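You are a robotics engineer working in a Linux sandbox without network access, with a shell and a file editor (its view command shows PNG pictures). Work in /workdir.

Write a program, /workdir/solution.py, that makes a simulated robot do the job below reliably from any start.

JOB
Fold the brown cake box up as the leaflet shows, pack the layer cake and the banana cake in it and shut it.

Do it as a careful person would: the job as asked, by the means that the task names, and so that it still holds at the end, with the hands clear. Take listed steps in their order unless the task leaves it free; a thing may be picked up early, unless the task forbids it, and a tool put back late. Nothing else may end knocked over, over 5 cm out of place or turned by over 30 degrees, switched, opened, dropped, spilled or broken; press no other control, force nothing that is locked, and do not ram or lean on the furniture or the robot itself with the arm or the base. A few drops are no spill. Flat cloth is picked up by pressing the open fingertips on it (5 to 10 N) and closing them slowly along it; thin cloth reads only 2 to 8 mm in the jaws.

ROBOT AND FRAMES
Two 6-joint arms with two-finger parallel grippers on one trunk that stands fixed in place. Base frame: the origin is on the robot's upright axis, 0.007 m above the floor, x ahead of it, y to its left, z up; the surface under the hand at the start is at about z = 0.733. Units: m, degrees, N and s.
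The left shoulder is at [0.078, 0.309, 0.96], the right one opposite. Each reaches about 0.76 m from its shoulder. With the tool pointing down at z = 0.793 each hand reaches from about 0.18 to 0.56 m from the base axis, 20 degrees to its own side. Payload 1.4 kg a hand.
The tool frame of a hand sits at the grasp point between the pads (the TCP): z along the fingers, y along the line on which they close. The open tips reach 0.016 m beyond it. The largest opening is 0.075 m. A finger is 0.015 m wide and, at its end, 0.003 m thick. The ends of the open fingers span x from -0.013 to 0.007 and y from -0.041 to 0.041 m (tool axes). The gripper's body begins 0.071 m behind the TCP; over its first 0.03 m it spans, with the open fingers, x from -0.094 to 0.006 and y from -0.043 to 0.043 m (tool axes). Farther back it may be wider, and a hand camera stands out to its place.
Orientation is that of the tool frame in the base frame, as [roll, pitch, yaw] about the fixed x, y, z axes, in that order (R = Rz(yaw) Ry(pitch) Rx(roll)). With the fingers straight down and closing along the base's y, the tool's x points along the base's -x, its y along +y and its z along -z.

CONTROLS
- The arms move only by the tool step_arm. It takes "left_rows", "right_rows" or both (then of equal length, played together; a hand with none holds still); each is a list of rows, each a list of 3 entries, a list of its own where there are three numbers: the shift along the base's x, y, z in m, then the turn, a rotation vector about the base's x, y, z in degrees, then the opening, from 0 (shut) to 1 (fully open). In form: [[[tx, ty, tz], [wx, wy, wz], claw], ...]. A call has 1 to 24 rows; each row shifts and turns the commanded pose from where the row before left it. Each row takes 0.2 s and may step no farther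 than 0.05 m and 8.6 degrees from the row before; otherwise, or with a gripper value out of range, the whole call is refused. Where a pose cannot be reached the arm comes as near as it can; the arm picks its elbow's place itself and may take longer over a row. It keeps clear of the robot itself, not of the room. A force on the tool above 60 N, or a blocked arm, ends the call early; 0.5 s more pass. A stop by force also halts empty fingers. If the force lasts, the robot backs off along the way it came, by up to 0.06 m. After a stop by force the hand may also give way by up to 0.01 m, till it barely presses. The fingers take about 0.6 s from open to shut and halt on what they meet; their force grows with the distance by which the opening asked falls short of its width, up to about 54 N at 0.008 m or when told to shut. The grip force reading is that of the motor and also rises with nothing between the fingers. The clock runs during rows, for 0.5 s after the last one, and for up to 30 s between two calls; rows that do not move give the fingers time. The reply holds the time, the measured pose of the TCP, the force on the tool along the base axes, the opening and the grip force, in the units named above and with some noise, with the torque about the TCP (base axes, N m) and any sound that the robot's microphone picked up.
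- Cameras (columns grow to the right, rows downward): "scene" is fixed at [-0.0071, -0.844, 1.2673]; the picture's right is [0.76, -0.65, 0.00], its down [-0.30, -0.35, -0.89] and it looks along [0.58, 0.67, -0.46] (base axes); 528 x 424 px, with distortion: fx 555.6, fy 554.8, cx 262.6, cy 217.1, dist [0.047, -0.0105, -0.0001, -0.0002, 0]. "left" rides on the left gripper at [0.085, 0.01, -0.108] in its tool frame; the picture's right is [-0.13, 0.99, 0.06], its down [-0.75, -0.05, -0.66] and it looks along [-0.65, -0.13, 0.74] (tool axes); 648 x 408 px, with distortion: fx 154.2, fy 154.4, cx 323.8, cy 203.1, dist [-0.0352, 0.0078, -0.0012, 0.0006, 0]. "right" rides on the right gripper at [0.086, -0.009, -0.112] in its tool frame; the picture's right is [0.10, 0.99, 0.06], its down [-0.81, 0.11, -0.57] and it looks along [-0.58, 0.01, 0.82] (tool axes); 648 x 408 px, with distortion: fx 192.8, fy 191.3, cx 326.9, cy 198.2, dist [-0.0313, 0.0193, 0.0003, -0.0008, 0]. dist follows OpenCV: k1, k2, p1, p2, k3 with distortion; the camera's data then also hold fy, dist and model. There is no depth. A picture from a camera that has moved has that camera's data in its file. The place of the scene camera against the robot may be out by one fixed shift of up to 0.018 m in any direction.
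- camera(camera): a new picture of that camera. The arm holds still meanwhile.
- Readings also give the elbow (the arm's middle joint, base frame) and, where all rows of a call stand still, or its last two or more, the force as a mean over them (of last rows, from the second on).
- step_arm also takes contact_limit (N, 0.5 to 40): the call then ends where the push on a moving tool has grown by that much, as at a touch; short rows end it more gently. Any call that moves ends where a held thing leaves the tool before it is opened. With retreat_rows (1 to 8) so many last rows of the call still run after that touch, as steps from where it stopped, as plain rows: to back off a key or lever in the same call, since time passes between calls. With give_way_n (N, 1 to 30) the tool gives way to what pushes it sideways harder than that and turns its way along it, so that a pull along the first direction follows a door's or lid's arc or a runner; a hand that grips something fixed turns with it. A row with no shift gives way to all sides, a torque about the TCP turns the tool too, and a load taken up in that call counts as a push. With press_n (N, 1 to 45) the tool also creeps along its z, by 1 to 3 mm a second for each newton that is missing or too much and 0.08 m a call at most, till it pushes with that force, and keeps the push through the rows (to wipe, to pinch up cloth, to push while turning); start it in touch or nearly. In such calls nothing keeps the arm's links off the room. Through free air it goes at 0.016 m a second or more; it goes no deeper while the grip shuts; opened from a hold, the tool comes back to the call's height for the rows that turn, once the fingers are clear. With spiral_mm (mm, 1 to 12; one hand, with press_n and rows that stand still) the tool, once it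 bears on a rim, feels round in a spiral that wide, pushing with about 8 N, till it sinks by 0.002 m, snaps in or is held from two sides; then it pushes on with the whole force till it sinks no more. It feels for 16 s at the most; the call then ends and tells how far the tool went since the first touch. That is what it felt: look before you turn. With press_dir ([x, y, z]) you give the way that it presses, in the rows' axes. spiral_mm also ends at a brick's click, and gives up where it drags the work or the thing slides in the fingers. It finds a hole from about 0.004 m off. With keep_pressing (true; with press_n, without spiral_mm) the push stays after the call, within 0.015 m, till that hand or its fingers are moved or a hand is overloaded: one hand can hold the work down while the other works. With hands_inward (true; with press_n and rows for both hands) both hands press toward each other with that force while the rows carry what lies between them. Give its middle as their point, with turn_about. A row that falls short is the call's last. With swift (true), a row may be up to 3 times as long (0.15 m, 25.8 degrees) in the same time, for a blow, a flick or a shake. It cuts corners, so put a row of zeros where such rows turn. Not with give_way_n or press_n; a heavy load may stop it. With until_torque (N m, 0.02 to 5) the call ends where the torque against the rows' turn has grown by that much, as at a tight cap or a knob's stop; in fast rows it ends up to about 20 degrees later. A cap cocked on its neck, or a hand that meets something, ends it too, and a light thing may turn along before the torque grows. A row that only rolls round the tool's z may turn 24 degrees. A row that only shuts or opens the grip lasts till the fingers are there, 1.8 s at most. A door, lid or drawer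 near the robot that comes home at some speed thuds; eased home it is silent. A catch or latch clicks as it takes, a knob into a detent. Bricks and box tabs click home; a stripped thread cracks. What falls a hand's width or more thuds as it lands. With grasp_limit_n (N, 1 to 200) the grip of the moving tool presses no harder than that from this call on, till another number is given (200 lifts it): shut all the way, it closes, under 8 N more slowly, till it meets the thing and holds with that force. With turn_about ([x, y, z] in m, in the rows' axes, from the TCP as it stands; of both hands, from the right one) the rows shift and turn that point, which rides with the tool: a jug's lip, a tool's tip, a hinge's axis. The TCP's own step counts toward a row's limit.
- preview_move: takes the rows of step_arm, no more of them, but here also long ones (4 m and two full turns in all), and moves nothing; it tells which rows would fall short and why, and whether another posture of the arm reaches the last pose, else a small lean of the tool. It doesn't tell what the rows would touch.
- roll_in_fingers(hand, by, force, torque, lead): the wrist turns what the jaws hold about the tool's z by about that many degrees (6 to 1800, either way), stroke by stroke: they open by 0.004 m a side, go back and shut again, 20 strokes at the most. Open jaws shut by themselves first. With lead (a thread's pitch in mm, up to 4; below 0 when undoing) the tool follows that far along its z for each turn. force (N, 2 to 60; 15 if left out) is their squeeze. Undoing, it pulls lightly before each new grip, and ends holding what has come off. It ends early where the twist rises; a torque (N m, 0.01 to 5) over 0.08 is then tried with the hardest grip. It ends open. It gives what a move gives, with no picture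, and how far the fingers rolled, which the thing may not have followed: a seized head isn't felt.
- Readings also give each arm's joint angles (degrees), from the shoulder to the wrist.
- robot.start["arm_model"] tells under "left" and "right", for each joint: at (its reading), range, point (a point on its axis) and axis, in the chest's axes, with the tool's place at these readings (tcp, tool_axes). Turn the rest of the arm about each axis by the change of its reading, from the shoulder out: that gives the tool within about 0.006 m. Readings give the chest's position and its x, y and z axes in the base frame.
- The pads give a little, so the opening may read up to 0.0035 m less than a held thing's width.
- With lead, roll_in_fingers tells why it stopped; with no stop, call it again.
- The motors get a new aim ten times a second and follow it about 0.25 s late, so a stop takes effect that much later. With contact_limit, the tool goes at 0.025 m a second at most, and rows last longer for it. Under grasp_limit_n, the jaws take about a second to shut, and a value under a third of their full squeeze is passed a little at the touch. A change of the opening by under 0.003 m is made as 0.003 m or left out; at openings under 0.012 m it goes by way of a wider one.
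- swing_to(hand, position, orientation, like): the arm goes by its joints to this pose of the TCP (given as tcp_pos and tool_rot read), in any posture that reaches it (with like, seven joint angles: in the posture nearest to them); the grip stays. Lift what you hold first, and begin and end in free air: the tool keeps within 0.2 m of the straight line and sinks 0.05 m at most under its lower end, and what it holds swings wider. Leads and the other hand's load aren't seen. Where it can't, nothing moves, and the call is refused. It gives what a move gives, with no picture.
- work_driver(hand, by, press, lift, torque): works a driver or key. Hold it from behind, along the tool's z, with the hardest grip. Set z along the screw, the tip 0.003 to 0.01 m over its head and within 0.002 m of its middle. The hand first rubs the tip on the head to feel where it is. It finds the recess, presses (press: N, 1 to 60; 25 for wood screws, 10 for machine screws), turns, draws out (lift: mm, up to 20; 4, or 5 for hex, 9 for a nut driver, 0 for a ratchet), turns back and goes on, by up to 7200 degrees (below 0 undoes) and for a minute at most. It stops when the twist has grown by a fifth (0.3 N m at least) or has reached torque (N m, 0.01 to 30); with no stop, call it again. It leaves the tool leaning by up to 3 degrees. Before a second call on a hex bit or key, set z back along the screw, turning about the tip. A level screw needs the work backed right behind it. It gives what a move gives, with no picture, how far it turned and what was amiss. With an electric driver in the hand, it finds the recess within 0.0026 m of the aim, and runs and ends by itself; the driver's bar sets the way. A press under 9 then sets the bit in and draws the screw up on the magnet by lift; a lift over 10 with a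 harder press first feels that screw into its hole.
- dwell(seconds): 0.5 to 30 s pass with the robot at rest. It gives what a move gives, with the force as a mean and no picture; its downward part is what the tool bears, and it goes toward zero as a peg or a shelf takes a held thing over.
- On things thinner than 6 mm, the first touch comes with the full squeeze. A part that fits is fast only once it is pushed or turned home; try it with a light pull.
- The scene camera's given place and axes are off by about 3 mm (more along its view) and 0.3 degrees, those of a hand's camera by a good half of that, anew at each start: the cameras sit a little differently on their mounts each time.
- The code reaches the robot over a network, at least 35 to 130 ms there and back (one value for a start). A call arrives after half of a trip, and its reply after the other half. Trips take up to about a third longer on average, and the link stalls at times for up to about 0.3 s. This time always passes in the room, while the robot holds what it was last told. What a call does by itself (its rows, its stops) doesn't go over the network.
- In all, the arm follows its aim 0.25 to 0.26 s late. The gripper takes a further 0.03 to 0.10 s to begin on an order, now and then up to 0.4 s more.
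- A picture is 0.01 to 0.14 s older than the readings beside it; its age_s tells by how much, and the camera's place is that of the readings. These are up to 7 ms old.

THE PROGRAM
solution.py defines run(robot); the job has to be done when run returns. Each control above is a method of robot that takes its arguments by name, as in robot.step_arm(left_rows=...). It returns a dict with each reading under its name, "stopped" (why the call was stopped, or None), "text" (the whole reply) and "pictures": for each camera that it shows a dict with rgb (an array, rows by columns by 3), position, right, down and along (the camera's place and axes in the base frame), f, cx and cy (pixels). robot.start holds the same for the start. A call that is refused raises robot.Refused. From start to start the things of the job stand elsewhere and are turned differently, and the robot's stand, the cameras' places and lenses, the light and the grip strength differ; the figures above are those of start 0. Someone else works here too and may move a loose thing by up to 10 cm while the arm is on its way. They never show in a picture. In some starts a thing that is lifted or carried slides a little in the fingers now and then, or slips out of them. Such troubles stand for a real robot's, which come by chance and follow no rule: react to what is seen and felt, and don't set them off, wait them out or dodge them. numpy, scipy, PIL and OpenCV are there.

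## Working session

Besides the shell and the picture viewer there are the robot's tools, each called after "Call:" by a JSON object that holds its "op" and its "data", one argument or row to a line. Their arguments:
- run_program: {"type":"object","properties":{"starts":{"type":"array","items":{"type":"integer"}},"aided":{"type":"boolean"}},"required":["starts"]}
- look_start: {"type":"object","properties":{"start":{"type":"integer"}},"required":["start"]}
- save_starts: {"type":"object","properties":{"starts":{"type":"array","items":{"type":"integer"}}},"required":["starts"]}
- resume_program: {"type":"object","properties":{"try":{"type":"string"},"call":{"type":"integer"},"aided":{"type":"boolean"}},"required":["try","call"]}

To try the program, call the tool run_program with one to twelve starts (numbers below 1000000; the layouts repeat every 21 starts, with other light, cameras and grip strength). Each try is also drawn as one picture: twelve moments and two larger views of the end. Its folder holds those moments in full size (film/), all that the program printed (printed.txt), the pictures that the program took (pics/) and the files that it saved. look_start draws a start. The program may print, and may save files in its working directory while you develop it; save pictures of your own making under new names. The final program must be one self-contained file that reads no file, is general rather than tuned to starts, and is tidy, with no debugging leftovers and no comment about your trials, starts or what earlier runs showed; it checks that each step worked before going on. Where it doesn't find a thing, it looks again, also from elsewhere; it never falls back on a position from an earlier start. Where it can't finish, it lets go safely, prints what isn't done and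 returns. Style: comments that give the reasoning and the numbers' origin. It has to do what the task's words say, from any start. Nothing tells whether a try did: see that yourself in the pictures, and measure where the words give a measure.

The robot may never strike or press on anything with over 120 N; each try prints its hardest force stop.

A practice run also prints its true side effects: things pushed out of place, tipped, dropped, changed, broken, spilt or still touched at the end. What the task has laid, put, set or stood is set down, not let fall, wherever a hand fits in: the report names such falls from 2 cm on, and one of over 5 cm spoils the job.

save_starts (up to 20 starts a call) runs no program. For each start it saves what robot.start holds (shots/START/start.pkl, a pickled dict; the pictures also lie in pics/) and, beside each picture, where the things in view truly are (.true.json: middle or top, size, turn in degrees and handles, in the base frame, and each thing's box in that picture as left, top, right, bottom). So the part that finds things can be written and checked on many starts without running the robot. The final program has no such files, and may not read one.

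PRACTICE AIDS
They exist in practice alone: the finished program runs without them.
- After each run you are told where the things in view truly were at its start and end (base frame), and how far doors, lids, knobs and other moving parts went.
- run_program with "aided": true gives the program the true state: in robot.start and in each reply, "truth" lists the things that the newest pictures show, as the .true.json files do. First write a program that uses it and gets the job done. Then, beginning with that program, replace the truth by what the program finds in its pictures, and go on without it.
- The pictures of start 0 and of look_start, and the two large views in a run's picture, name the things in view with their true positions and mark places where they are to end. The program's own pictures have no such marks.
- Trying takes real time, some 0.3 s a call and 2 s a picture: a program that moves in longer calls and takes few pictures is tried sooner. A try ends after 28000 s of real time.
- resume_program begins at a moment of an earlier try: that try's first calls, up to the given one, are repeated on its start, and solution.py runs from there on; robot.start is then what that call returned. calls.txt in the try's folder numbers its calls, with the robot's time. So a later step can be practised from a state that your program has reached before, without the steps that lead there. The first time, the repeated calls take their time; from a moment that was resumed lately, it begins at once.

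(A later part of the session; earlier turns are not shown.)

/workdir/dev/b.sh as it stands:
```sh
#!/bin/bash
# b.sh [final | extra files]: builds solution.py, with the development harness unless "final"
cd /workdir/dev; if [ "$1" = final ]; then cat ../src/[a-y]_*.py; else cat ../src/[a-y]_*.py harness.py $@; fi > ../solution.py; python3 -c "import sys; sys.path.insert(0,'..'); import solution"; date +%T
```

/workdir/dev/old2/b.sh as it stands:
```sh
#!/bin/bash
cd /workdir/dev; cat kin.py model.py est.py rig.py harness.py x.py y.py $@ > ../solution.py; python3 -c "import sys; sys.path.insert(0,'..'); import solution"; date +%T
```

Call:
{"op": "resume_program", "data": {
  "try": "053_start2",
  "call": 756,
  "aided": true
}}

```text
start 2: the program ran to its end; ended at 1635 s after 298 calls; force stops 0; side effects: none; picture: runs/054_start2/film.png
truly, at the start (base frame, m): brown cake box middle [0.519, -0.135, 0.742], turned 161.0 degrees; layer cake middle [0.713, 0.225, 0.757], turned -137.0 degrees; brown cake box inside top [0.518, -0.137, 0.744], turned 161.0 degrees; banana cake middle [0.48, 0.166, 0.757], turned -134.0 degrees; brown cake box lid flap middle [0.417, -0.428, 0.742], turned to 0.0 degrees (shut 90.0, open 0.0); brown cake box right lid wing middle [0.347, -0.302, 0.742], turned to 0.0 degrees (shut 90.0, open 0.0); brown cake box lid middle [0.449, -0.335, 0.742], turned to 0.0 degrees (shut 90.0, open 0.0); brown cake box right back ear middle [0.372, -0.198, 0.742], turned to 0.0 degrees (shut 90.0, open 0.0); brown cake box left lid wing middle [0.55, -0.373, 0.742], turned to 0.0 degrees (shut 90.0, open 0.0); brown cake box back wall middle [0.483, -0.237, 0.742], turned to -0.0 degrees (shut 90.0, open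 0.0)
truly, at the end (base frame, m): brown cake box middle [0.474, 0.023, 0.742], turned -180.0 degrees; layer cake middle [0.476, -0.013, 0.76], turned 180.0 degrees; brown cake box inside top [0.474, 0.022, 0.744], turned -180.0 degrees; banana cake middle [0.477, 0.053, 0.76], turned -180.0 degrees; brown cake box wall top middle [0.474, 0.102, 0.796], turned to 79.7 degrees (shut 90.0, open 0.0); brown cake box front wall middle [0.474, 0.105, 0.769], turned to 89.6 degrees (shut 90.0, open 0.0); brown cake box inner wall middle [0.474, 0.098, 0.771], turned to 99.4 degrees (shut 90.0, open 0.0); brown cake box lid flap middle [0.474, 0.094, 0.778], turned to 88.8 degrees (shut 90.0, open 0.0); brown cake box right side middle [0.383, 0.023, 0.769], turned to 90.7 degrees (shut 90.0, open 0.0); brown cake box right lid wing middle [0.389, 0.02, 0.778], turned to 96.9 degrees (shut 90.0, open 0.0); brown cake box lid middle [0.474, 0.016, 0.798], turned to 90.6 degrees (shut 90.0, open 0.0); brown cake box right back ear middle [0.412, -0.055, 0.769], turned to 89.5 degrees (shut 90.0, open 0.0); brown cake box left lid wing middle [0.557, 0.02, 0.778], turned to 100.3 degrees (shut 90.0, open 0.0); brown cake box back wall middle [0.474, -0.059, 0.769], turned to 87.5 degrees (shut 90.0, open 0.0); brown cake box left side middle [0.566, 0.024, 0.769], turned to 89.2 degrees (shut 90.0, open 0.0); brown cake box left back ear middle [0.536, -0.055, 0.769], turned to 89.4 degrees (shut 90.0, open 0.0)
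truly, parts that move: brown cake box lid flap turns from 90 (shut) to 0 (open) degrees: 0 at the start, 0 to 116.5 on the way, 88.8 at the end; brown cake box right lid wing turns from 90 (shut) to 0 (open) degrees: 0 at the start, 0 to 162.9 on the way, 96.9 at the end; brown cake box lid turns from 90 (shut) to 0 (open) degrees: 0 at the start, -0.2 to 92 on the way, 90.6 at the end; brown cake box right back ear turns from 90 (shut) to 0 (open) degrees: 0 at the start, 0 to 90.8 on the way, 89.5 at the end; brown cake box left lid wing turns from 90 (shut) to 0 (open) degrees: 0 at the start, 0 to 169.1 on the way, 100.3 at the end; brown cake box back wall turns from 90 (shut) to 0 (open) degrees: -0 at the start, -0.6 to 90.5 on the way, 87.5 at the end; brown cake box wall top turns from 90 (shut) to 0 (open) degrees: 69.8 at the start, 69.6 to 80.2 on the way, 79.7 at the end; brown cake box inner wall turns from 90 (shut) to 0 (open) degrees: 107.8 at the start, 99.2 to 110.6 on the way, 99.4 at the end
The box is folded, packed and shut.
```

View /workdir/runs/054_start2/film.png

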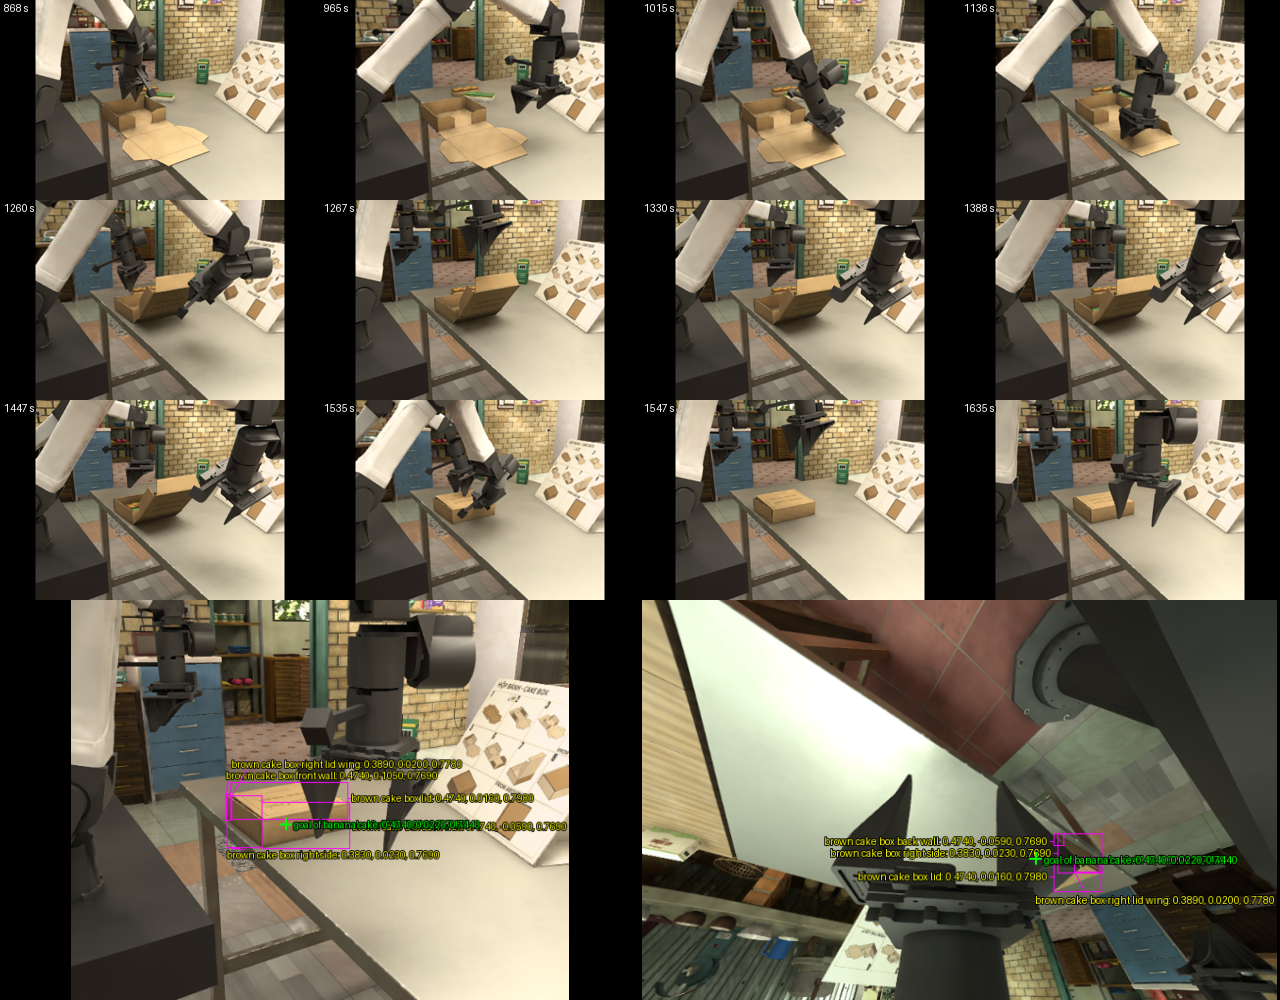

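```bash
cd /workdir && dev/b.sh && cat src/e_rig.py src/f_fold.py | cut -c1-200 | head -330
```

```text
15:55:44


# ---------------------------------------------------------------- moving

# The joints are springs, so a push is made by ordering a hand beyond its goal. All three figures come from comparing
# orders, readings and pictures under load.
STIFFNESS = np.array([80e3, 80e3, 80e3, 10e3, 10e3, 10e3])  # N mm a radian
FRICTION = np.array([0.06, 0.22, 0.1, 0.08, 0.1, 0.1])  # degrees by which a joint comes to rest behind its order
FLEX = 0.15  # the links give by this share of the joints' give, unseen by the motors
MOST_GIVE = 24  # degrees; from about 28 on, the robot takes a joint for blocked and backs off
CLEAR = 75  # travelling height of a hand's lowest point; the walls stand 55 high


class Upset(Failed):
    """A move was stopped or missed its hold. The step may be tried again after a new look."""


def tries(count, what):
    """Numbers the tries at something, and gives up after the last."""
    yield from range(count)
    raise Failed(what)


@contextmanager
def attempt(*hands):
    """Frees the hands if the moves within are upset."""
    try:
        yield
    except Upset:
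        for hand in hands:
            hand.let_go()


class Hand:
    """One arm, steered by where its tool truly is and by the push that it should exert at its point of contact."""

    def __init__(self, rig, name):
        self.rig, self.name = rig, name
        self.command = self.goal = read_pose(name, rig.reply)
        self.gap, self.push, self.contact = JAWS, NONE, TIP
        self.ordered, self.lead = read_joints(name, rig.reply), np.zeros(6)

    @property
    def width(self):
        return 1000 * self.rig.reply[self.name + "_grip_width"]

    @property
    def squeeze(self):
        return self.rig.reply[self.name + "_grip_force"]

    @property
    def tool(self):
        q = read_joints(self.name, self.rig.reply)
        return self.rig.belief.correction(self.name, q, slack=-FLEX * self.give(q, self.push)) @ read_pose(self.name, self.rig.reply)

    @property
    def miss(self):
        return apply(self.goal, self.contact) - apply(self.tool, self.contact)

    def levers(self, q):
        """How far the point of contact moves for a radian of each joint."""
        T, points, axes = chain(self.name, q)
        return np.cross(axes, apply(T, self.contact) - points)

    def give(self, q, push):
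        return np.degrees(self.levers(q) @ push / STIFFNESS)

    def needed(self, limit):
        """The push that would take up most of what a loaded fingertip now misses its goal by."""
        J = self.levers(read_joints(self.name, self.rig.reply))
        push = self.push + 0.8 * np.linalg.solve(J.T @ (J / STIFFNESS[:, None]) + 0.7 * np.eye(3), self.miss)
        return push * min(1, limit / (norm(push) + 1e-9))

    def joints_for(self, T):
        q = solve(self.name, T)
        for _ in range(2):
            q = solve(self.name, inv(self.rig.belief.correction(self.name, q)) @ T)
        return q

    def room(self, *poses):
        return min(room(self.joints_for(T)) for T in poses)

    def way_round(self, poses_for):
        """The jaws are alike, so each grip can be made two ways round (1 or -1). Gives the one that suits the joints."""
        return max((1, -1), key=lambda way: self.room(*poses_for(way)))

    def order(self, T, push):
        q = self.joints_for(T)
        if (q != np.clip(q, LOW, HIGH)).any():  # at a joint's stop the tilt gives way, not the fingertip's place
            tilted = chain(self.name, np.clip(q, LOW, HIGH))[0][:3, :3]
            q = solve(self.name, placed(tilted, apply(chain(self.name, q)[0], self.contact), self.contact))
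        q = q + np.clip(self.give(q, push), -MOST_GIVE, MOST_GIVE)
        self.lead, self.ordered = np.clip(self.lead + 2 * (q - self.ordered), -FRICTION, FRICTION), q
        return chain(self.name, np.clip(q + self.lead, LOW, HIGH))[0]

    def rebase(self):
        """In free air, takes the measured pose for the ordered one, which cancels the arm's sag."""
        self.command = chain(self.name, solve(self.name, read_pose(self.name, self.rig.reply)) + self.lead)[0]

    def move(self, path=None, gap=None, push=None, speed=150, **options):
        """Goes through poses, openings and pushes. Each is a list of waypoints, one value, or None to keep it."""
        legs = max(len(value) if isinstance(value, list) else 1 for value in (path, gap, push))
        lists = [value if isinstance(value, list) else [now if value is None else value] * legs
                 for value, now in ((path, self.goal), (gap, self.gap), (push, self.push))]
        steps = []
        for T, opening, force in zip(*lists):
            rows = max(1, norm((T - self.goal)[:3, 3]) / (0.2 * speed), norm(force - self.push) / 2.5,
                       norm(turn_between(self.goal, T)) / min(7.5, 0.08 * speed))
            steps += [(blend(self.goal, T, t), self.gap + t * (opening - self.gap), self.push + t * (force - self.push))
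                      for t in np.linspace(0, 1, int(np.ceil(rows)) + 1)[1:]]
            self.goal, self.gap, self.push = T, opening, force
        self.play(steps, options)

    def rows_for(self, steps):
        """As many of the steps as fit in a call, as rows, and the step that each row belongs to."""
        rows, owners = [], []
        for i, (T, gap, push) in enumerate(steps):
            order = self.order(T, push)
            stride, turn = (order - self.command)[:3, 3], turn_between(self.command, order)
            parts = 1 + int(max(norm(stride) / 49, norm(turn) / 8.5))
            if len(rows) + parts > 24:
                break
            rows += [[(stride / parts / 1000).tolist(), (turn / parts).tolist(), float(np.clip(gap / JAWS, 0, 1))]] * parts
            owners += [i] * parts
            self.command = order
        return rows, owners

    def play(self, steps, options):
        while steps:
            rows, owners = self.rows_for(steps)
            self.rig.take(self.rig.robot.step_arm(**{self.name + "_rows": rows}, **options))
            reply, done = self.rig.reply, owners[-1] + 1
            if reply["stopped"]:
                for hand in self.rig.hands:
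                    hand.command = read_pose(hand.name, reply)
                if "left the tool" not in reply["stopped"]:
                    raise Upset(f"the {self.name} hand was stopped")
                # A card that turns in the jaws counts as having left them, which is harmless. But the stop drops
                # the orders of both hands, so the other one has to take up its push again.
                if self.rig.other(self).push.any():
                    self.rig.other(self).move()
                row = re.search(r"row (\d+)", reply["stopped"])
                done = owners[min(int(row[1]), len(owners)) - 1 if row else -1]
            short = re.search(r"short by ([\d.]+) m", reply["text"])
            if short and float(short[1]) > 0.015:
                raise Upset(f"the {self.name} hand fell short")
            steps = steps[done:]

    def settle(self, within=1.5):
        """Repeats the order till the hand, in free air, is where it should be."""
        for _ in range(3):
            if norm(self.miss) > within:
                self.rebase()
                self.move()

    def lower(self, T):
        """Sinks to a pose in stages, each making up for the last one's miss. Gives whether nothing held it up."""
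        start, stages = self.goal, 1 + int(norm((T - self.goal)[:3, 3]) / 12)
        for stage in range(stages):
            self.rebase()
            self.move(blend(start, T, (stage + 1) / stages), speed=35)
            if stage and self.miss[2] < -9:  # the first stage may only take up the joints' play
                return False
        return True

    def raised(self, T, height):
        """The pose lifted until the whole hand is at least so high above the table."""
        lowest = apply(T, np.vstack(hand_shapes(JAWS) + [CAMERA_LUMP]))[:, 2].min()
        return shift(0, 0, max(0, self.rig.belief.place[2] + height - lowest)) @ T

    def travel(self, T, gap=None, height=CLEAR):
        """Goes up, across and down, each in a call of its own so that no corner is cut."""
        if self.push.any():
            self.move(push=NONE)
        self.contact = TIP
        A, B = self.raised(self.goal, height), self.raised(T, height)
        if A[2, 3] > self.goal[2, 3] + 1:
            self.move(A)
        self.rebase()
        # Across by the joints, so that the wrist turns the way that its stops allow.
        a, b = solve(self.name, A), solve(self.name, B)
        way = [self.raised(chain(self.name, q)[0], height) for q in np.linspace(a, b, int(np.abs(b - a).max() / 20) + 2)[1:-1]]
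        self.move(way + [B], gap, speed=200)
        if B[2, 3] > T[2, 3]:
            self.settle(3)
            self.move(T, speed=120)

    def overlook(self, point, R, height=120):
        """Opens the hand above a point, or as near as the arm gets, so that its camera sees what lies around it."""
        T = pose(R, (*point[:2], self.rig.belief.place[2] + height))
        easy = unit((point - foot(self.name)) * (1, 1, 0)) * 330 + foot(self.name)
        poses = [shift(*(easy - point)[:2] * t, 0) @ T for t in np.linspace(0, 1, 21)]
        self.travel(next((P for P in poses if self.room(P) > 3), poses[-1]), JAWS)

    def facing(self, point, yaw=0, pitch=0, roll=0):
        """Tool axes with the fingers down and the camera looking along the arm toward a point, or turned from there."""
        return rot(EZ, bearing(*(point - foot(self.name))[:2])) @ rot(EY, pitch) @ rot(EX, roll) @ rot(EZ, yaw) @ DOWN

    def rest(self, height=CLEAR):
        """Stands aside, with the camera turned toward the work."""
        side = SIDE[self.name]
        self.travel(pose(rot(EZ, -30 * side) @ DOWN, (320, 380 * side - 40, self.rig.belief.place[2] + 170)), JAWS, height)

    def let_go(self):
        """Drops all push, opens a little and draws the fingers back, from wherever the hand has got to."""
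        self.goal, self.push = self.tool, NONE
        self.move(gap=min(JAWS, self.width + 14), grasp_limit_n=200)
        self.move(shift(0, 0, 15) @ self.goal @ shift(0, 0, -35), speed=80)


class Rig:
    """The robot, its latest readings and the belief about the scene."""

    def __init__(self, robot):
        self.robot, self.reply, self.belief, self.heard = robot, robot.start, Belief(), ""
        self.belief.place[2] = TABLE_Z
        self.cakes, self.views = {}, []
        self.hands = self.left, self.right = Hand(self, "left"), Hand(self, "right")

    def other(self, hand):
        return self.right if hand is self.left else self.left

    def take(self, reply):
        self.reply = reply
        self.heard += str(reply.get("heard") or "")

    def dwell(self, seconds):
        self.take(self.robot.dwell(seconds=seconds))

    def view(self, name):
        return View(name, self.robot.camera(camera=name)["pictures"][name], self.reply)

    def at(self, fingers, closing, point, at=TIP):
        """The tool pose with its point `at` on a point of the box; the two directions are in the box's frame too."""
        return self.belief.box @ placed(aim(fingers, closing), np.asarray(point, float), at)

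    def track(self, views):
        """Fits the box to pictures, the first of which must agree. Failing that, allows for its having been moved."""
        moved = self.belief
        for turn in range(3):
            if turn == 2:
                moved = Belief(self.belief.x, self.belief.cov)
                moved.place[:] = self.belief.jostled(50).fitted(views, WIDE)[0].place
            fit, shares = moved.jostled(10).fitted(views[:1] if turn == 1 else views)
            if shares[0] > FITS:
                self.belief = fit
                return True
        return False

    def look(self, hand, u=0, v=0, R=None, height=120):
        """Measures the box from above its point (u, v), or else from elsewhere. Gives the creases' angles."""
        for du, dv, dz in ((0, 0, 0), (0, 0, 70), (-50, 60, 50), (30, -60, 30)):
            point = apply(self.belief.box, (u + du, v + dv, 0))
            with attempt(hand):
                hand.overlook(point, hand.facing(point) if R is None else R, height + dz)
            self.views = [self.view(hand.name), self.view("scene")]
            if self.track(self.views):
                return self.belief.folds
            R = None
        raise Failed("the box does not look as it should")


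# ---------------------------------------------------------------- folding

# Fingers that point down reach about 480 from their arm's foot, less than the blank spans. So the box is slid between
# spots: out where a near crease is well on the table, in for the far ones, and midway between the arms for the front.
NEAR_SPOT, FAR_SPOT, FRONT_SPOT, LID_SPOT = (450, -170), (418, -230), (410, -20), (458, 0)


def find_box(rig):
    views = [View(name, rig.reply["pictures"][name], rig.reply) for name in ("scene", "right", "left")]
    for i in tries(4, "the flat box is not to be seen clearly"):
        if belief := find_blank(views):
            rig.belief = belief
            if calibrate(rig):
                return
        for hand in rig.hands:
            point = np.array([400, (-250, -120, -380)[i % 3] + 350 * (hand is rig.left), 0.0])
            hand.overlook(point, hand.facing(point), 200)
        views = [rig.view(name) for name in ("scene", "right", "left")]


def calibrate(rig):
    """Each hand pictures the blank in postures that move every joint, which pins its errors down. Gives whether it did."""
    def learn(camera):
        fit, (share,) = rig.belief.fitted([rig.view(camera)], WIDE)
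        rig.belief = fit if share > FITS else rig.belief
        return share > FITS

    postures = [(0, -10, 0, 150, 60), (75, -5, 25, 90, 40), (50, -25, -25, 120, 50), (0, -30, 0, 110, 20),
                (-75, -5, -25, 90, 40), (-50, -25, 25, 80, 80), (0, 15, 0, 80, 100)]
    for hand in rig.hands:
        hand.goal = hand.tool
    rig.right.rest()
    watched = learn("scene")
    for hand in rig.hands:
        fits = 0
        for yaw, pitch, roll, height, back in postures:
            point = rig.belief.place[:3] + (0, 90 * SIDE[hand.name], height)
            poses = [pose(hand.facing(point, yaw, pitch, roll), point + d * hand.facing(point)[:, 0]) for d in range(back, 400, 10)]
            hand.move(next((T for T in poses if hand.room(T) > 4), max(poses, key=hand.room)), speed=200)
            fits += learn(hand.name)
        hand.rest()
        if fits < 4:
            return False
    # Had the blank been moved meanwhile, its move would have gone into the arms' errors.
    if watched and not learn("scene"):
        return False
    rig.belief.freeze()
    return True


class Crease:
    """A hand at a crease that lies on the table, with its jaws closing across it.

    Places are `out` from the crease and `z` above it; `tilt` leans the fingertips outward. The inner finger stands on
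    the fixed side and pins the blank, while the outer finger works the panel.
    """

    def __init__(self, hand, name, along, length):
        self.hand, self.rig, self.length, self.span = hand, hand.rig, length, min(JAWS, length + 22)
        _, at, axis, _ = PANELS[name]
        self.frame = pose(np.column_stack([np.cross(EZ, axis), -axis, EZ]), at + np.abs(axis) * along)
        self.room, self.way = max((hand.room(*[self.pose(tilt, out, 0, TIP, way) for tilt in (0, 28) for out in (-20, 20)]), way)
                                  for way in (1, -1))

    def pose(self, tilt, out, z, at=TIP, way=None):
        R = aim((sind(tilt), 0, -cosd(tilt)), (way or self.way) * EX)
        return self.rig.belief.box @ self.frame @ placed(R, np.array([out, 0, z]), at)
```

Call:
{"op": "run_program", "data": {
  "starts": [0,3,5,6,8,9],
  "aided": true
}}

```text
start 0: the program ran to its end; ended at 695 s after 577 calls; force stops 0; side effects: none; picture: runs/055_start0/film.png
truly, at the start (base frame, m): brown cake box middle [0.466, -0.208, 0.734], turned -168.0 degrees; layer cake middle [0.714, 0.145, 0.75], turned 99.0 degrees; brown cake box inside top [0.466, -0.21, 0.736], turned -168.0 degrees; banana cake middle [0.474, 0.204, 0.75], turned 91.0 degrees; brown cake box right side middle [0.35, -0.232, 0.734], turned to 0.0 degrees (shut 90.0, open 0.0); brown cake box right front ear middle [0.329, -0.127, 0.734], turned to -0.0 degrees (shut 90.0, open 0.0); brown cake box right back ear middle [0.372, -0.338, 0.734], turned to 0.0 degrees (shut 90.0, open 0.0); brown cake box front wall middle [0.444, -0.102, 0.734], turned to -0.0 degrees (shut 90.0, open 0.0); brown cake box wall top middle [0.438, -0.073, 0.734], turned to -0.0 degrees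 (shut 90.0, open 0.0); brown cake box back wall middle [0.488, -0.315, 0.734], turned to -0.0 degrees (shut 90.0, open 0.0); brown cake box inner wall middle [0.432, -0.044, 0.734], turned to -0.0 degrees (shut 90.0, open 0.0); brown cake box right lid wing middle [0.404, -0.44, 0.734], turned to 0.0 degrees (shut 90.0, open 0.0); brown cake box left side middle [0.582, -0.185, 0.734], turned to 0.0 degrees (shut 90.0, open 0.0); brown cake box lid middle [0.509, -0.415, 0.734], turned to 0.0 degrees (shut 90.0, open 0.0); brown cake box left front ear middle [0.56, -0.079, 0.734], turned to -0.0 degrees (shut 90.0, open 0.0); brown cake box left back ear middle [0.603, -0.29, 0.734], turned to 0.0 degrees (shut 90.0, open 0.0)
truly, at the end (base frame, m): brown cake box middle [0.466, -0.208, 0.734], turned -168.0 degrees; layer cake middle [0.624, 0.205, 0.75], turned -170.0 degrees; brown cake box inside top [0.466, -0.21, 0.736], turned -168.0 degrees; banana cake middle [0.503, 0.193, 0.75], turned 96.0 degrees; brown cake box right lid wing middle [0.404, -0.44, 0.734], turned to 0.0 degrees (shut 90.0, open 0.0); brown cake box right back ear middle [0.372, -0.338, 0.734], turned to 0.0 degrees (shut 90.0, open 0.0); brown cake box lid middle [0.509, -0.415, 0.734], turned to 0.0 degrees (shut 90.0, open 0.0); brown cake box right side middle [0.35, -0.232, 0.734], turned to 0.0 degrees (shut 90.0, open 0.0); brown cake box back wall middle [0.488, -0.315, 0.734], turned to -0.0 degrees (shut 90.0, open 0.0); brown cake box lid flap middle [0.528, -0.512, 0.734], turned to 0.0 degrees (shut 90.0, open 0.0); brown cake box left lid wing middle [0.615, -0.397, 0.734], turned to 0.0 degrees (shut 90.0, open 0.0); brown cake box right front ear middle [0.329, -0.127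, 0.734], turned to -0.0 degrees (shut 90.0, open 0.0); brown cake box left back ear middle [0.603, -0.29, 0.734], turned to 0.0 degrees (shut 90.0, open 0.0); brown cake box front wall middle [0.444, -0.102, 0.734], turned to -0.0 degrees (shut 90.0, open 0.0); brown cake box left side middle [0.582, -0.185, 0.734], turned to 0.0 degrees (shut 90.0, open 0.0); brown cake box wall top middle [0.438, -0.073, 0.734], turned to -0.0 degrees (shut 90.0, open 0.0)
truly, parts that move: brown cake box right side turns from 90 (shut) to 0 (open) degrees: 0 at the start, 0 to 0 on the way, 0 at the end; brown cake box right front ear turns from 90 (shut) to 0 (open) degrees: -0 at the start, -0 to -0 on the way, -0 at the end; brown cake box right back ear turns from 90 (shut) to 0 (open) degrees: 0 at the start, 0 to 0 on the way, 0 at the end; brown cake box front wall turns from 90 (shut) to 0 (open) degrees: -0 at the start, -0 to -0 on the way, -0 at the end; brown cake box wall top turns from 90 (shut) to 0 (open) degrees: -0 at the start, -0 to -0 on the way, -0 at the end; brown cake box back wall turns from 90 (shut) to 0 (open) degrees: -0 at the start, -0 to -0 on the way, -0 at the end; brown cake box inner wall turns from 90 (shut) to 0 (open) degrees: -0 at the start, -0 to -0 on the way, -0 at the end; brown cake box right lid wing turns from 90 (shut) to 0 (open) degrees: 0 at the start, 0 to 0 on the way, 0 at the end
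Stopped, because the cakes do not stay out of the way. Not done: make room for folding, fold up the sides, fold in the ears, roll and lock the front wall, fold the wings and the flap, raise the back wall and the lid, pack the layer cake, pack the banana cake, shut the box

start 3: the program ran to its end; ended at 1218 s after 846 calls; force stops 0; side effects: none; picture: runs/055_start3/film.png
truly, at the start (base frame, m): brown cake box middle [0.466, -0.052, 0.744], turned -165.0 degrees; layer cake middle [0.653, 0.106, 0.759], turned -157.0 degrees; brown cake box inside top [0.467, -0.054, 0.746], turned -165.0 degrees; banana cake middle [0.521, 0.329, 0.759], turned -137.0 degrees; brown cake box right lid wing middle [0.419, -0.288, 0.744], turned to 0.0 degrees (shut 90.0, open 0.0); brown cake box right back ear middle [0.381, -0.187, 0.744], turned to 0.0 degrees (shut 90.0, open 0.0); brown cake box lid flap middle [0.548, -0.351, 0.744], turned to 0.0 degrees (shut 90.0, open 0.0); brown cake box lid middle [0.522, -0.256, 0.744], turned to 0.0 degrees (shut 90.0, open 0.0); brown cake box back wall middle [0.495, -0.157, 0.744], turned to -0.0 degrees (shut 90.0, open 0.0); brown cake box right side middle [0.352, -0.083, 0.744], turned to 0.0 degrees (shut 90.0, open 0.0); brown cake box left lid wing middle [0.626, -0.231, 0.744], turned to 0.0 degrees (shut 90.0, open 0.0)
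truly, at the end (base frame, m): brown cake box middle [0.458, 0.026, 0.744], turned 177.0 degrees; layer cake middle [0.452, -0.012, 0.762], turned 177.0 degrees; brown cake box inside top [0.458, 0.024, 0.746], turned 177.0 degrees; banana cake middle [0.457, 0.055, 0.762], turned 177.0 degrees; brown cake box wall top middle [0.461, 0.105, 0.798], turned to 80.3 degrees (shut 90.0, open 0.0); brown cake box front wall middle [0.462, 0.108, 0.771], turned to 89.5 degrees (shut 90.0, open 0.0); brown cake box lid flap middle [0.461, 0.096, 0.786], turned to 90.4 degrees (shut 90.0, open 0.0); brown cake box inner wall middle [0.461, 0.101, 0.772], turned to 98.8 degrees (shut 90.0, open 0.0); brown cake box right lid wing middle [0.374, 0.027, 0.783], turned to 98.5 degrees (shut 90.0, open 0.0); brown cake box right side middle [0.366, 0.03, 0.771], turned to 89.0 degrees (shut 90.0, open 0.0); brown cake box lid middle [0.457, 0.019, 0.803], turned to 88.4 degrees (shut 90.0, open 0.0); brown cake box right back ear middle [0.392, -0.049, 0.771], turned to 89.4 degrees (shut 90.0, open 0.0); brown cake box left lid wing middle [0.54, 0.02, 0.783], turned to 101.9 degrees (shut 90.0, open 0.0); brown cake box back wall middle [0.454, -0.057, 0.771], turned to 87.4 degrees (shut 90.0, open 0.0); brown cake box left side middle [0.55, 0.022, 0.771], turned to 88.9 degrees (shut 90.0, open 0.0); brown cake box left back ear middle [0.517, -0.055, 0.771], turned to 89.4 degrees (shut 90.0, open 0.0)
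truly, parts that move: brown cake box right lid wing turns from 90 (shut) to 0 (open) degrees: 0 at the start, 0 to 165.3 on the way, 98.5 at the end; brown cake box right back ear turns from 90 (shut) to 0 (open) degrees: 0 at the start, -24.8 to 153.9 on the way, 89.4 at the end; brown cake box lid flap turns from 90 (shut) to 0 (open) degrees: 0 at the start, 0 to 117.3 on the way, 90.4 at the end; brown cake box lid turns from 90 (shut) to 0 (open) degrees: 0 at the start, -0.3 to 88.4 on the way, 88.4 at the end; brown cake box back wall turns from 90 (shut) to 0 (open) degrees: -0 at the start, -2.2 to 90.5 on the way, 87.4 at the end; brown cake box right side turns from 90 (shut) to 0 (open) degrees: 0 at the start, 0 to 145.2 on the way, 89 at the end; brown cake box left lid wing turns from 90 (shut) to 0 (open) degrees: 0 at the start, 0 to 171.1 on the way, 101.9 at the end; brown cake box wall top turns from 90 (shut) to 0 (open) degrees: -0 at the start, -0.1 to 98.2 on the way, 80.3 at the end
The box is folded, packed and shut.

start 5: the program ran to its end; ended at 1621 s after 985 calls; force stops 0; side effects: none; picture: runs/055_start5/film.png
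truly, at the start (base frame, m): brown cake box middle [0.488, -0.129, 0.746], turned 174.0 degrees; layer cake middle [0.45, 0.303, 0.759], turned 161.0 degrees; brown cake box inside top [0.487, -0.131, 0.747], turned 174.0 degrees; banana cake middle [0.654, 0.12, 0.759], turned 58.0 degrees; brown cake box right side middle [0.37, -0.117, 0.746], turned to 0.0 degrees (shut 90.0, open 0.0); brown cake box right back ear middle [0.36, -0.225, 0.746], turned to 0.0 degrees (shut 90.0, open 0.0); brown cake box right front ear middle [0.381, -0.01, 0.746], turned to -0.0 degrees (shut 90.0, open 0.0); brown cake box right lid wing middle [0.36, -0.332, 0.746], turned to 0.0 degrees (shut 90.0, open 0.0); brown cake box back wall middle [0.477, -0.237, 0.746], turned to -0.0 degrees (shut 90.0, open 0.0); brown cake box front wall middle [0.498, -0.021, 0.746], turned to -0.0 degrees (shut 90.0, open 0.0); brown cake box lid middle [0.467, -0.339, 0.746], turned to 0.0 degrees (shut 90.0, open 0.0); brown cake box wall top middle [0.501, 0.008, 0.746], turned to -0.0 degrees (shut 90.0, open 0.0); brown cake box inner wall middle [0.504, 0.038, 0.746], turned to -0.0 degrees (shut 90.0, open 0.0); brown cake box left side middle [0.605, -0.141, 0.746], turned to 0.0 degrees (shut 90.0, open 0.0); brown cake box left back ear middle [0.594, -0.248, 0.746], turned to 0.0 degrees (shut 90.0, open 0.0); brown cake box lid flap middle [0.457, -0.437, 0.746], turned to 0.0 degrees (shut 90.0, open 0.0)
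truly, at the end (base frame, m): brown cake box middle [0.422, 0.025, 0.746], turned -165.0 degrees; layer cake middle [0.606, 0.263, 0.759], turned 177.0 degrees; brown cake box inside top [0.423, 0.023, 0.747], turned -165.0 degrees; banana cake middle [0.609, 0.13, 0.759], turned -18.0 degrees; brown cake box wall top middle [0.391, 0.136, 0.791], turned to 42.5 degrees (shut 90.0, open 0.0); brown cake box inner wall middle [0.398, 0.111, 0.801], turned to 71.3 degrees (shut 90.0, open 0.0); brown cake box front wall middle [0.396, 0.12, 0.766], turned to 51.1 degrees (shut 90.0, open 0.0); brown cake box right lid wing middle [0.376, -0.21, 0.746], turned to 0.0 degrees (shut 90.0, open 0.0); brown cake box lid flap middle [0.505, -0.273, 0.746], turned to 0.0 degrees (shut 90.0, open 0.0); brown cake box right front ear middle [0.339, 0.085, 0.775], turned to 87.4 degrees (shut 90.0, open 0.0); brown cake box left front ear middle [0.462, 0.119, 0.773], turned to 87.4 degrees (shut 90.0, open 0.0); brown cake box lid middle [0.478, -0.178, 0.746], turned to 0.0 degrees (shut 90.0, open 0.0); brown cake box right side middle [0.332, 0.0, 0.772], turned to 85.3 degrees (shut 90.0, open 0.0); brown cake box left side middle [0.511, 0.05, 0.772], turned to 87.9 degrees (shut 90.0, open 0.0); brown cake box right back ear middle [0.381, -0.068, 0.775], turned to 89.8 degrees (shut 90.0, open 0.0); brown cake box back wall middle [0.451, -0.079, 0.746], turned to -0.0 degrees (shut 90.0, open 0.0)
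truly, parts that move: brown cake box right side turns from 90 (shut) to 0 (open) degrees: 0 at the start, 0 to 142.7 on the way, 85.3 at the end; brown cake box right back ear turns from 90 (shut) to 0 (open) degrees: 0 at the start, -18.2 to 153.2 on the way, 89.8 at the end; brown cake box right front ear turns from 90 (shut) to 0 (open) degrees: -0 at the start, -18.3 to 148.3 on the way, 87.4 at the end; brown cake box right lid wing turns from 90 (shut) to 0 (open) degrees: 0 at the start, 0 to 0.1 on the way, 0 at the end; brown cake box back wall turns from 90 (shut) to 0 (open) degrees: -0 at the start, -1.4 to 0.7 on the way, -0 at the end; brown cake box front wall turns from 90 (shut) to 0 (open) degrees: -0 at the start, -2.5 to 90.7 on the way, 51.1 at the end; brown cake box lid turns from 90 (shut) to 0 (open) degrees: 0 at the start, -0.1 to 1.2 on the way, 0 at the end; brown cake box wall top turns from 90 (shut) to 0 (open) degrees: -0 at the start, -0.1 to 77 on the way, 42.5 at the end
Stopped, because the front wall does not lock. Not done: roll and lock the front wall, fold the wings and the flap, raise the back wall and the lid, pack the layer cake, pack the banana cake, shut the box

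start 6: the program ran to its end; ended at 416 s after 273 calls; force stops 0; side effects: none; picture: runs/055_start6/film.png
truly, at the start (base frame, m): brown cake box middle [0.479, -0.088, 0.739], turned -129.0 degrees; layer cake middle [0.589, 0.227, 0.754], turned 149.0 degrees; brown cake box inside top [0.48, -0.089, 0.741], turned -129.0 degrees; banana cake middle [0.517, 0.452, 0.754], turned -24.0 degrees; brown cake box right back ear middle [0.487, -0.247, 0.739], turned to 0.0 degrees (shut 90.0, open 0.0); brown cake box right lid wing middle [0.577, -0.307, 0.739], turned to 0.0 degrees (shut 90.0, open 0.0); brown cake box right side middle [0.404, -0.179, 0.739], turned to 0.0 degrees (shut 90.0, open 0.0); brown cake box right front ear middle [0.321, -0.111, 0.739], turned to -0.0 degrees (shut 90.0, open 0.0); brown cake box back wall middle [0.562, -0.157, 0.739], turned to -0.0 degrees (shut 90.0, open 0.0); brown cake box lid middle [0.642, -0.222, 0.739], turned to 0.0 degrees (shut 90.0, open 0.0)
truly, at the end (base frame, m): brown cake box middle [0.465, -0.057, 0.739], turned -126.0 degrees; layer cake middle [0.599, 0.134, 0.754], turned 162.0 degrees; brown cake box inside top [0.466, -0.058, 0.741], turned -126.0 degrees; banana cake middle [0.517, 0.452, 0.754], turned -24.0 degrees; brown cake box right back ear middle [0.484, -0.215, 0.746], turned to 0.0 degrees (shut 90.0, open 0.0); brown cake box right side middle [0.396, -0.152, 0.747], turned to 15.9 degrees (shut 90.0, open 0.0); brown cake box left front ear middle [0.446, 0.102, 0.739], turned to 0.0 degrees (shut 90.0, open 0.0); brown cake box right lid wing middle [0.577, -0.269, 0.739], turned to 0.1 degrees (shut 90.0, open 0.0); brown cake box inner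 wall middle [0.328, 0.04, 0.739], turned to 0.0 degrees (shut 90.0, open 0.0); brown cake box wall top middle [0.352, 0.023, 0.739], turned to -0.0 degrees (shut 90.0, open 0.0); brown cake box right front ear middle [0.309, -0.09, 0.746], turned to 0.0 degrees (shut 90.0, open 0.0); brown cake box front wall middle [0.376, 0.006, 0.739], turned to 0.0 degrees (shut 90.0, open 0.0); brown cake box left side middle [0.533, 0.039, 0.739], turned to 0.0 degrees (shut 90.0, open 0.0); brown cake box back wall middle [0.553, -0.12, 0.739], turned to -0.0 degrees (shut 90.0, open 0.0); brown cake box lid middle [0.637, -0.18, 0.739], turned to -0.0 degrees (shut 90.0, open 0.0)
truly, parts that move: brown cake box right back ear turns from 90 (shut) to 0 (open) degrees: 0 at the start, 0 to 0 on the way, 0 at the end; brown cake box right lid wing turns from 90 (shut) to 0 (open) degrees: 0 at the start, 0 to 0.1 on the way, 0.1 at the end; brown cake box right side turns from 90 (shut) to 0 (open) degrees: 0 at the start, 0 to 44.9 on the way, 15.9 at the end; brown cake box right front ear turns from 90 (shut) to 0 (open) degrees: -0 at the start, -0 to -0 on the way, 0 at the end; brown cake box back wall turns from 90 (shut) to 0 (open) degrees: -0 at the start, -0 to -0 on the way, -0 at the end; brown cake box lid turns from 90 (shut) to 0 (open) degrees: 0 at the start, 0 to 0 on the way, -0 at the end; brown cake box front wall turns from 90 (shut) to 0 (open) degrees: -0 at the start, -0 to -0 on the way, 0 at the end; brown cake box wall top turns from 90 (shut) to 0 (open) degrees: -0 at the start, -0 to -0 on the way, -0 at the end
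Stopped, because the near side does not stay up. Not done: fold up the sides, fold in the ears, roll and lock the front wall, fold the wings and the flap, raise the back wall and the lid, pack the layer cake, pack the banana cake, shut the box

start 8: the program ran to its end; ended at 1600 s after 1129 calls; force stops 0; side effects: order layer cake broken; picture: runs/055_start8/film.png
truly, at the start (base frame, m): brown cake box middle [0.466, -0.064, 0.733], turned -179.0 degrees; layer cake middle [0.562, 0.188, 0.748], turned -39.0 degrees; brown cake box inside top [0.466, -0.065, 0.735], turned -179.0 degrees; banana cake middle [0.583, 0.315, 0.748], turned 67.0 degrees; brown cake box right lid wing middle [0.364, -0.28, 0.733], turned to 0.0 degrees (shut 90.0, open 0.0); brown cake box lid flap middle [0.473, -0.373, 0.733], turned to 0.0 degrees (shut 90.0, open 0.0); brown cake box lid middle [0.471, -0.275, 0.733], turned to 0.0 degrees (shut 90.0, open 0.0); brown cake box right back ear middle [0.351, -0.174, 0.733], turned to 0.0 degrees (shut 90.0, open 0.0); brown cake box back wall middle [0.469, -0.172, 0.733], turned to -0.0 degrees (shut 90.0, open 0.0); brown cake box left lid wing middle [0.579, -0.276, 0.733], turned to 0.0 degrees (shut 90.0, open 0.0); brown cake box right side middle [0.348, -0.066, 0.733], turned to -0.0 degrees (shut 90.0, open 0.0)
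truly, at the end (base frame, m): brown cake box middle [0.456, 0.039, 0.733], turned -178.0 degrees; layer cake middle [0.449, 0.004, 0.751], turned 2.0 degrees; brown cake box inside top [0.456, 0.037, 0.735], turned -178.0 degrees; banana cake middle [0.445, 0.067, 0.751], turned 2.0 degrees; brown cake box wall top middle [0.454, 0.118, 0.787], turned to 81.0 degrees (shut 90.0, open 0.0); brown cake box front wall middle [0.453, 0.121, 0.76], turned to 89.5 degrees (shut 90.0, open 0.0); brown cake box lid flap middle [0.454, 0.109, 0.773], turned to 89.8 degrees (shut 90.0, open 0.0); brown cake box inner wall middle [0.454, 0.114, 0.761], turned to 98.1 degrees (shut 90.0, open 0.0); brown cake box right lid wing middle [0.371, 0.033, 0.771], turned to 95.1 degrees (shut 90.0, open 0.0); brown cake box right side middle [0.365, 0.036, 0.76], turned to 89.8 degrees (shut 90.0, open 0.0); brown cake box lid middle [0.457, 0.032, 0.791], turned to 89.3 degrees (shut 90.0, open 0.0); brown cake box right back ear middle [0.397, -0.042, 0.76], turned to 89.5 degrees (shut 90.0, open 0.0); brown cake box left lid wing middle [0.539, 0.039, 0.771], turned to 101.3 degrees (shut 90.0, open 0.0); brown cake box left side middle [0.548, 0.042, 0.76], turned to 89.0 degrees (shut 90.0, open 0.0); brown cake box back wall middle [0.459, -0.044, 0.76], turned to 87.4 degrees (shut 90.0, open 0.0)
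truly, parts that move: brown cake box right lid wing turns from 90 (shut) to 0 (open) degrees: 0 at the start, 0 to 159.6 on the way, 95.1 at the end; brown cake box lid flap turns from 90 (shut) to 0 (open) degrees: 0 at the start, 0 to 117.1 on the way, 89.8 at the end; brown cake box lid turns from 90 (shut) to 0 (open) degrees: 0 at the start, -0.9 to 89.3 on the way, 89.3 at the end; brown cake box right back ear turns from 90 (shut) to 0 (open) degrees: 0 at the start, -40.6 to 153.9 on the way, 89.5 at the end; brown cake box back wall turns from 90 (shut) to 0 (open) degrees: -0 at the start, -1.5 to 90.5 on the way, 87.4 at the end; brown cake box left lid wing turns from 90 (shut) to 0 (open) degrees: 0 at the start, 0 to 170.5 on the way, 101.3 at the end; brown cake box right side turns from 90 (shut) to 0 (open) degrees: -0 at the start, -0 to 149.7 on the way, 89.8 at the end; brown cake box left back ear turns from 90 (shut) to 0 (open) degrees: 0 at the start, -24.9 to 147.4 on the way, 89.4 at the end
The box is folded, packed and shut.

start 9: the program ran to its end; ended at 1248 s after 832 calls; force stops 0; side effects: none; picture: runs/055_start9/film.png
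truly, at the start (base frame, m): brown cake box middle [0.479, -0.159, 0.739], turned 165.0 degrees; layer cake middle [0.627, 0.062, 0.752], turned -44.0 degrees; brown cake box inside top [0.479, -0.161, 0.74], turned 165.0 degrees; banana cake middle [0.616, 0.241, 0.752], turned 37.0 degrees; brown cake box right back ear middle [0.338, -0.233, 0.739], turned to 0.0 degrees (shut 90.0, open 0.0); brown cake box right side middle [0.365, -0.129, 0.739], turned to -0.0 degrees (shut 90.0, open 0.0); brown cake box right lid wing middle [0.321, -0.34, 0.739], turned to 0.0 degrees (shut 90.0, open 0.0); brown cake box right front ear middle [0.392, -0.025, 0.739], turned to -0.0 degrees (shut 90.0, open 0.0); brown cake box back wall middle [0.452, -0.264, 0.739], turned to -0.0 degrees (shut 90.0, open 0.0); brown cake box lid middle [0.426, -0.364, 0.739], turned to -0.0 degrees (shut 90.0, open 0.0); brown cake box front wall middle [0.507, -0.054, 0.739], turned to -0.0 degrees (shut 90.0, open 0.0); brown cake box wall top middle [0.514, -0.025, 0.739], turned to -0.0 degrees (shut 90.0, open 0.0); brown cake box inner wall middle [0.522, 0.003, 0.739], turned to -0.0 degrees (shut 90.0, open 0.0); brown cake box left back ear middle [0.566, -0.293, 0.739], turned to 0.0 degrees (shut 90.0, open 0.0); brown cake box left side middle [0.594, -0.189, 0.739], turned to -0.0 degrees (shut 90.0, open 0.0); brown cake box lid flap middle [0.401, -0.459, 0.739], turned to 0.0 degrees (shut 90.0, open 0.0)
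truly, at the end (base frame, m): brown cake box middle [0.47, 0.02, 0.739], turned 179.0 degrees; layer cake middle [0.471, -0.015, 0.755], turned -1.0 degrees; brown cake box inside top [0.47, 0.018, 0.74], turned 179.0 degrees; banana cake middle [0.47, 0.05, 0.755], turned -1.0 degrees; brown cake box wall top middle [0.471, 0.098, 0.793], turned to 80.4 degrees (shut 90.0, open 0.0); brown cake box front wall middle [0.471, 0.101, 0.766], turned to 89.5 degrees (shut 90.0, open 0.0); brown cake box lid flap middle [0.471, 0.09, 0.78], turned to 91.3 degrees (shut 90.0, open 0.0); brown cake box inner wall middle [0.471, 0.094, 0.767], turned to 98.8 degrees (shut 90.0, open 0.0); brown cake box right lid wing middle [0.385, 0.019, 0.777], turned to 95.7 degrees (shut 90.0, open 0.0); brown cake box right side middle [0.378, 0.021, 0.766], turned to 89.5 degrees (shut 90.0, open 0.0); brown cake box lid middle [0.47, 0.013, 0.797], turned to 87.8 degrees (shut 90.0, open 0.0); brown cake box right back ear middle [0.406, -0.058, 0.766], turned to 89.5 degrees (shut 90.0, open 0.0); brown cake box back wall middle [0.469, -0.063, 0.766], turned to 88.2 degrees (shut 90.0, open 0.0); brown cake box left lid wing middle [0.553, 0.016, 0.777], turned to 101.0 degrees (shut 90.0, open 0.0); brown cake box left side middle [0.562, 0.018, 0.766], turned to 88.9 degrees (shut 90.0, open 0.0); brown cake box left back ear middle [0.532, -0.06, 0.766], turned to 89.5 degrees (shut 90.0, open 0.0)
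truly, parts that move: brown cake box right back ear turns from 90 (shut) to 0 (open) degrees: 0 at the start, -33.2 to 152.9 on the way, 89.5 at the end; brown cake box right side turns from 90 (shut) to 0 (open) degrees: -0 at the start, -0 to 148 on the way, 89.5 at the end; brown cake box right lid wing turns from 90 (shut) to 0 (open) degrees: 0 at the start, 0 to 161.4 on the way, 95.7 at the end; brown cake box right front ear turns from 90 (shut) to 0 (open) degrees: -0 at the start, -33.3 to 148.1 on the way, 89.6 at the end; brown cake box back wall turns from 90 (shut) to 0 (open) degrees: -0 at the start, -3 to 90.5 on the way, 88.2 at the end; brown cake box lid turns from 90 (shut) to 0 (open) degrees: -0 at the start, -0 to 87.8 on the way, 87.8 at the end; brown cake box front wall turns from 90 (shut) to 0 (open) degrees: -0 at the start, -0.6 to 90.5 on the way, 89.5 at the end; brown cake box wall top turns from 90 (shut) to 0 (open) degrees: -0 at the start, -0 to 97.9 on the way, 80.4 at the end
The box is folded, packed and shut.
```

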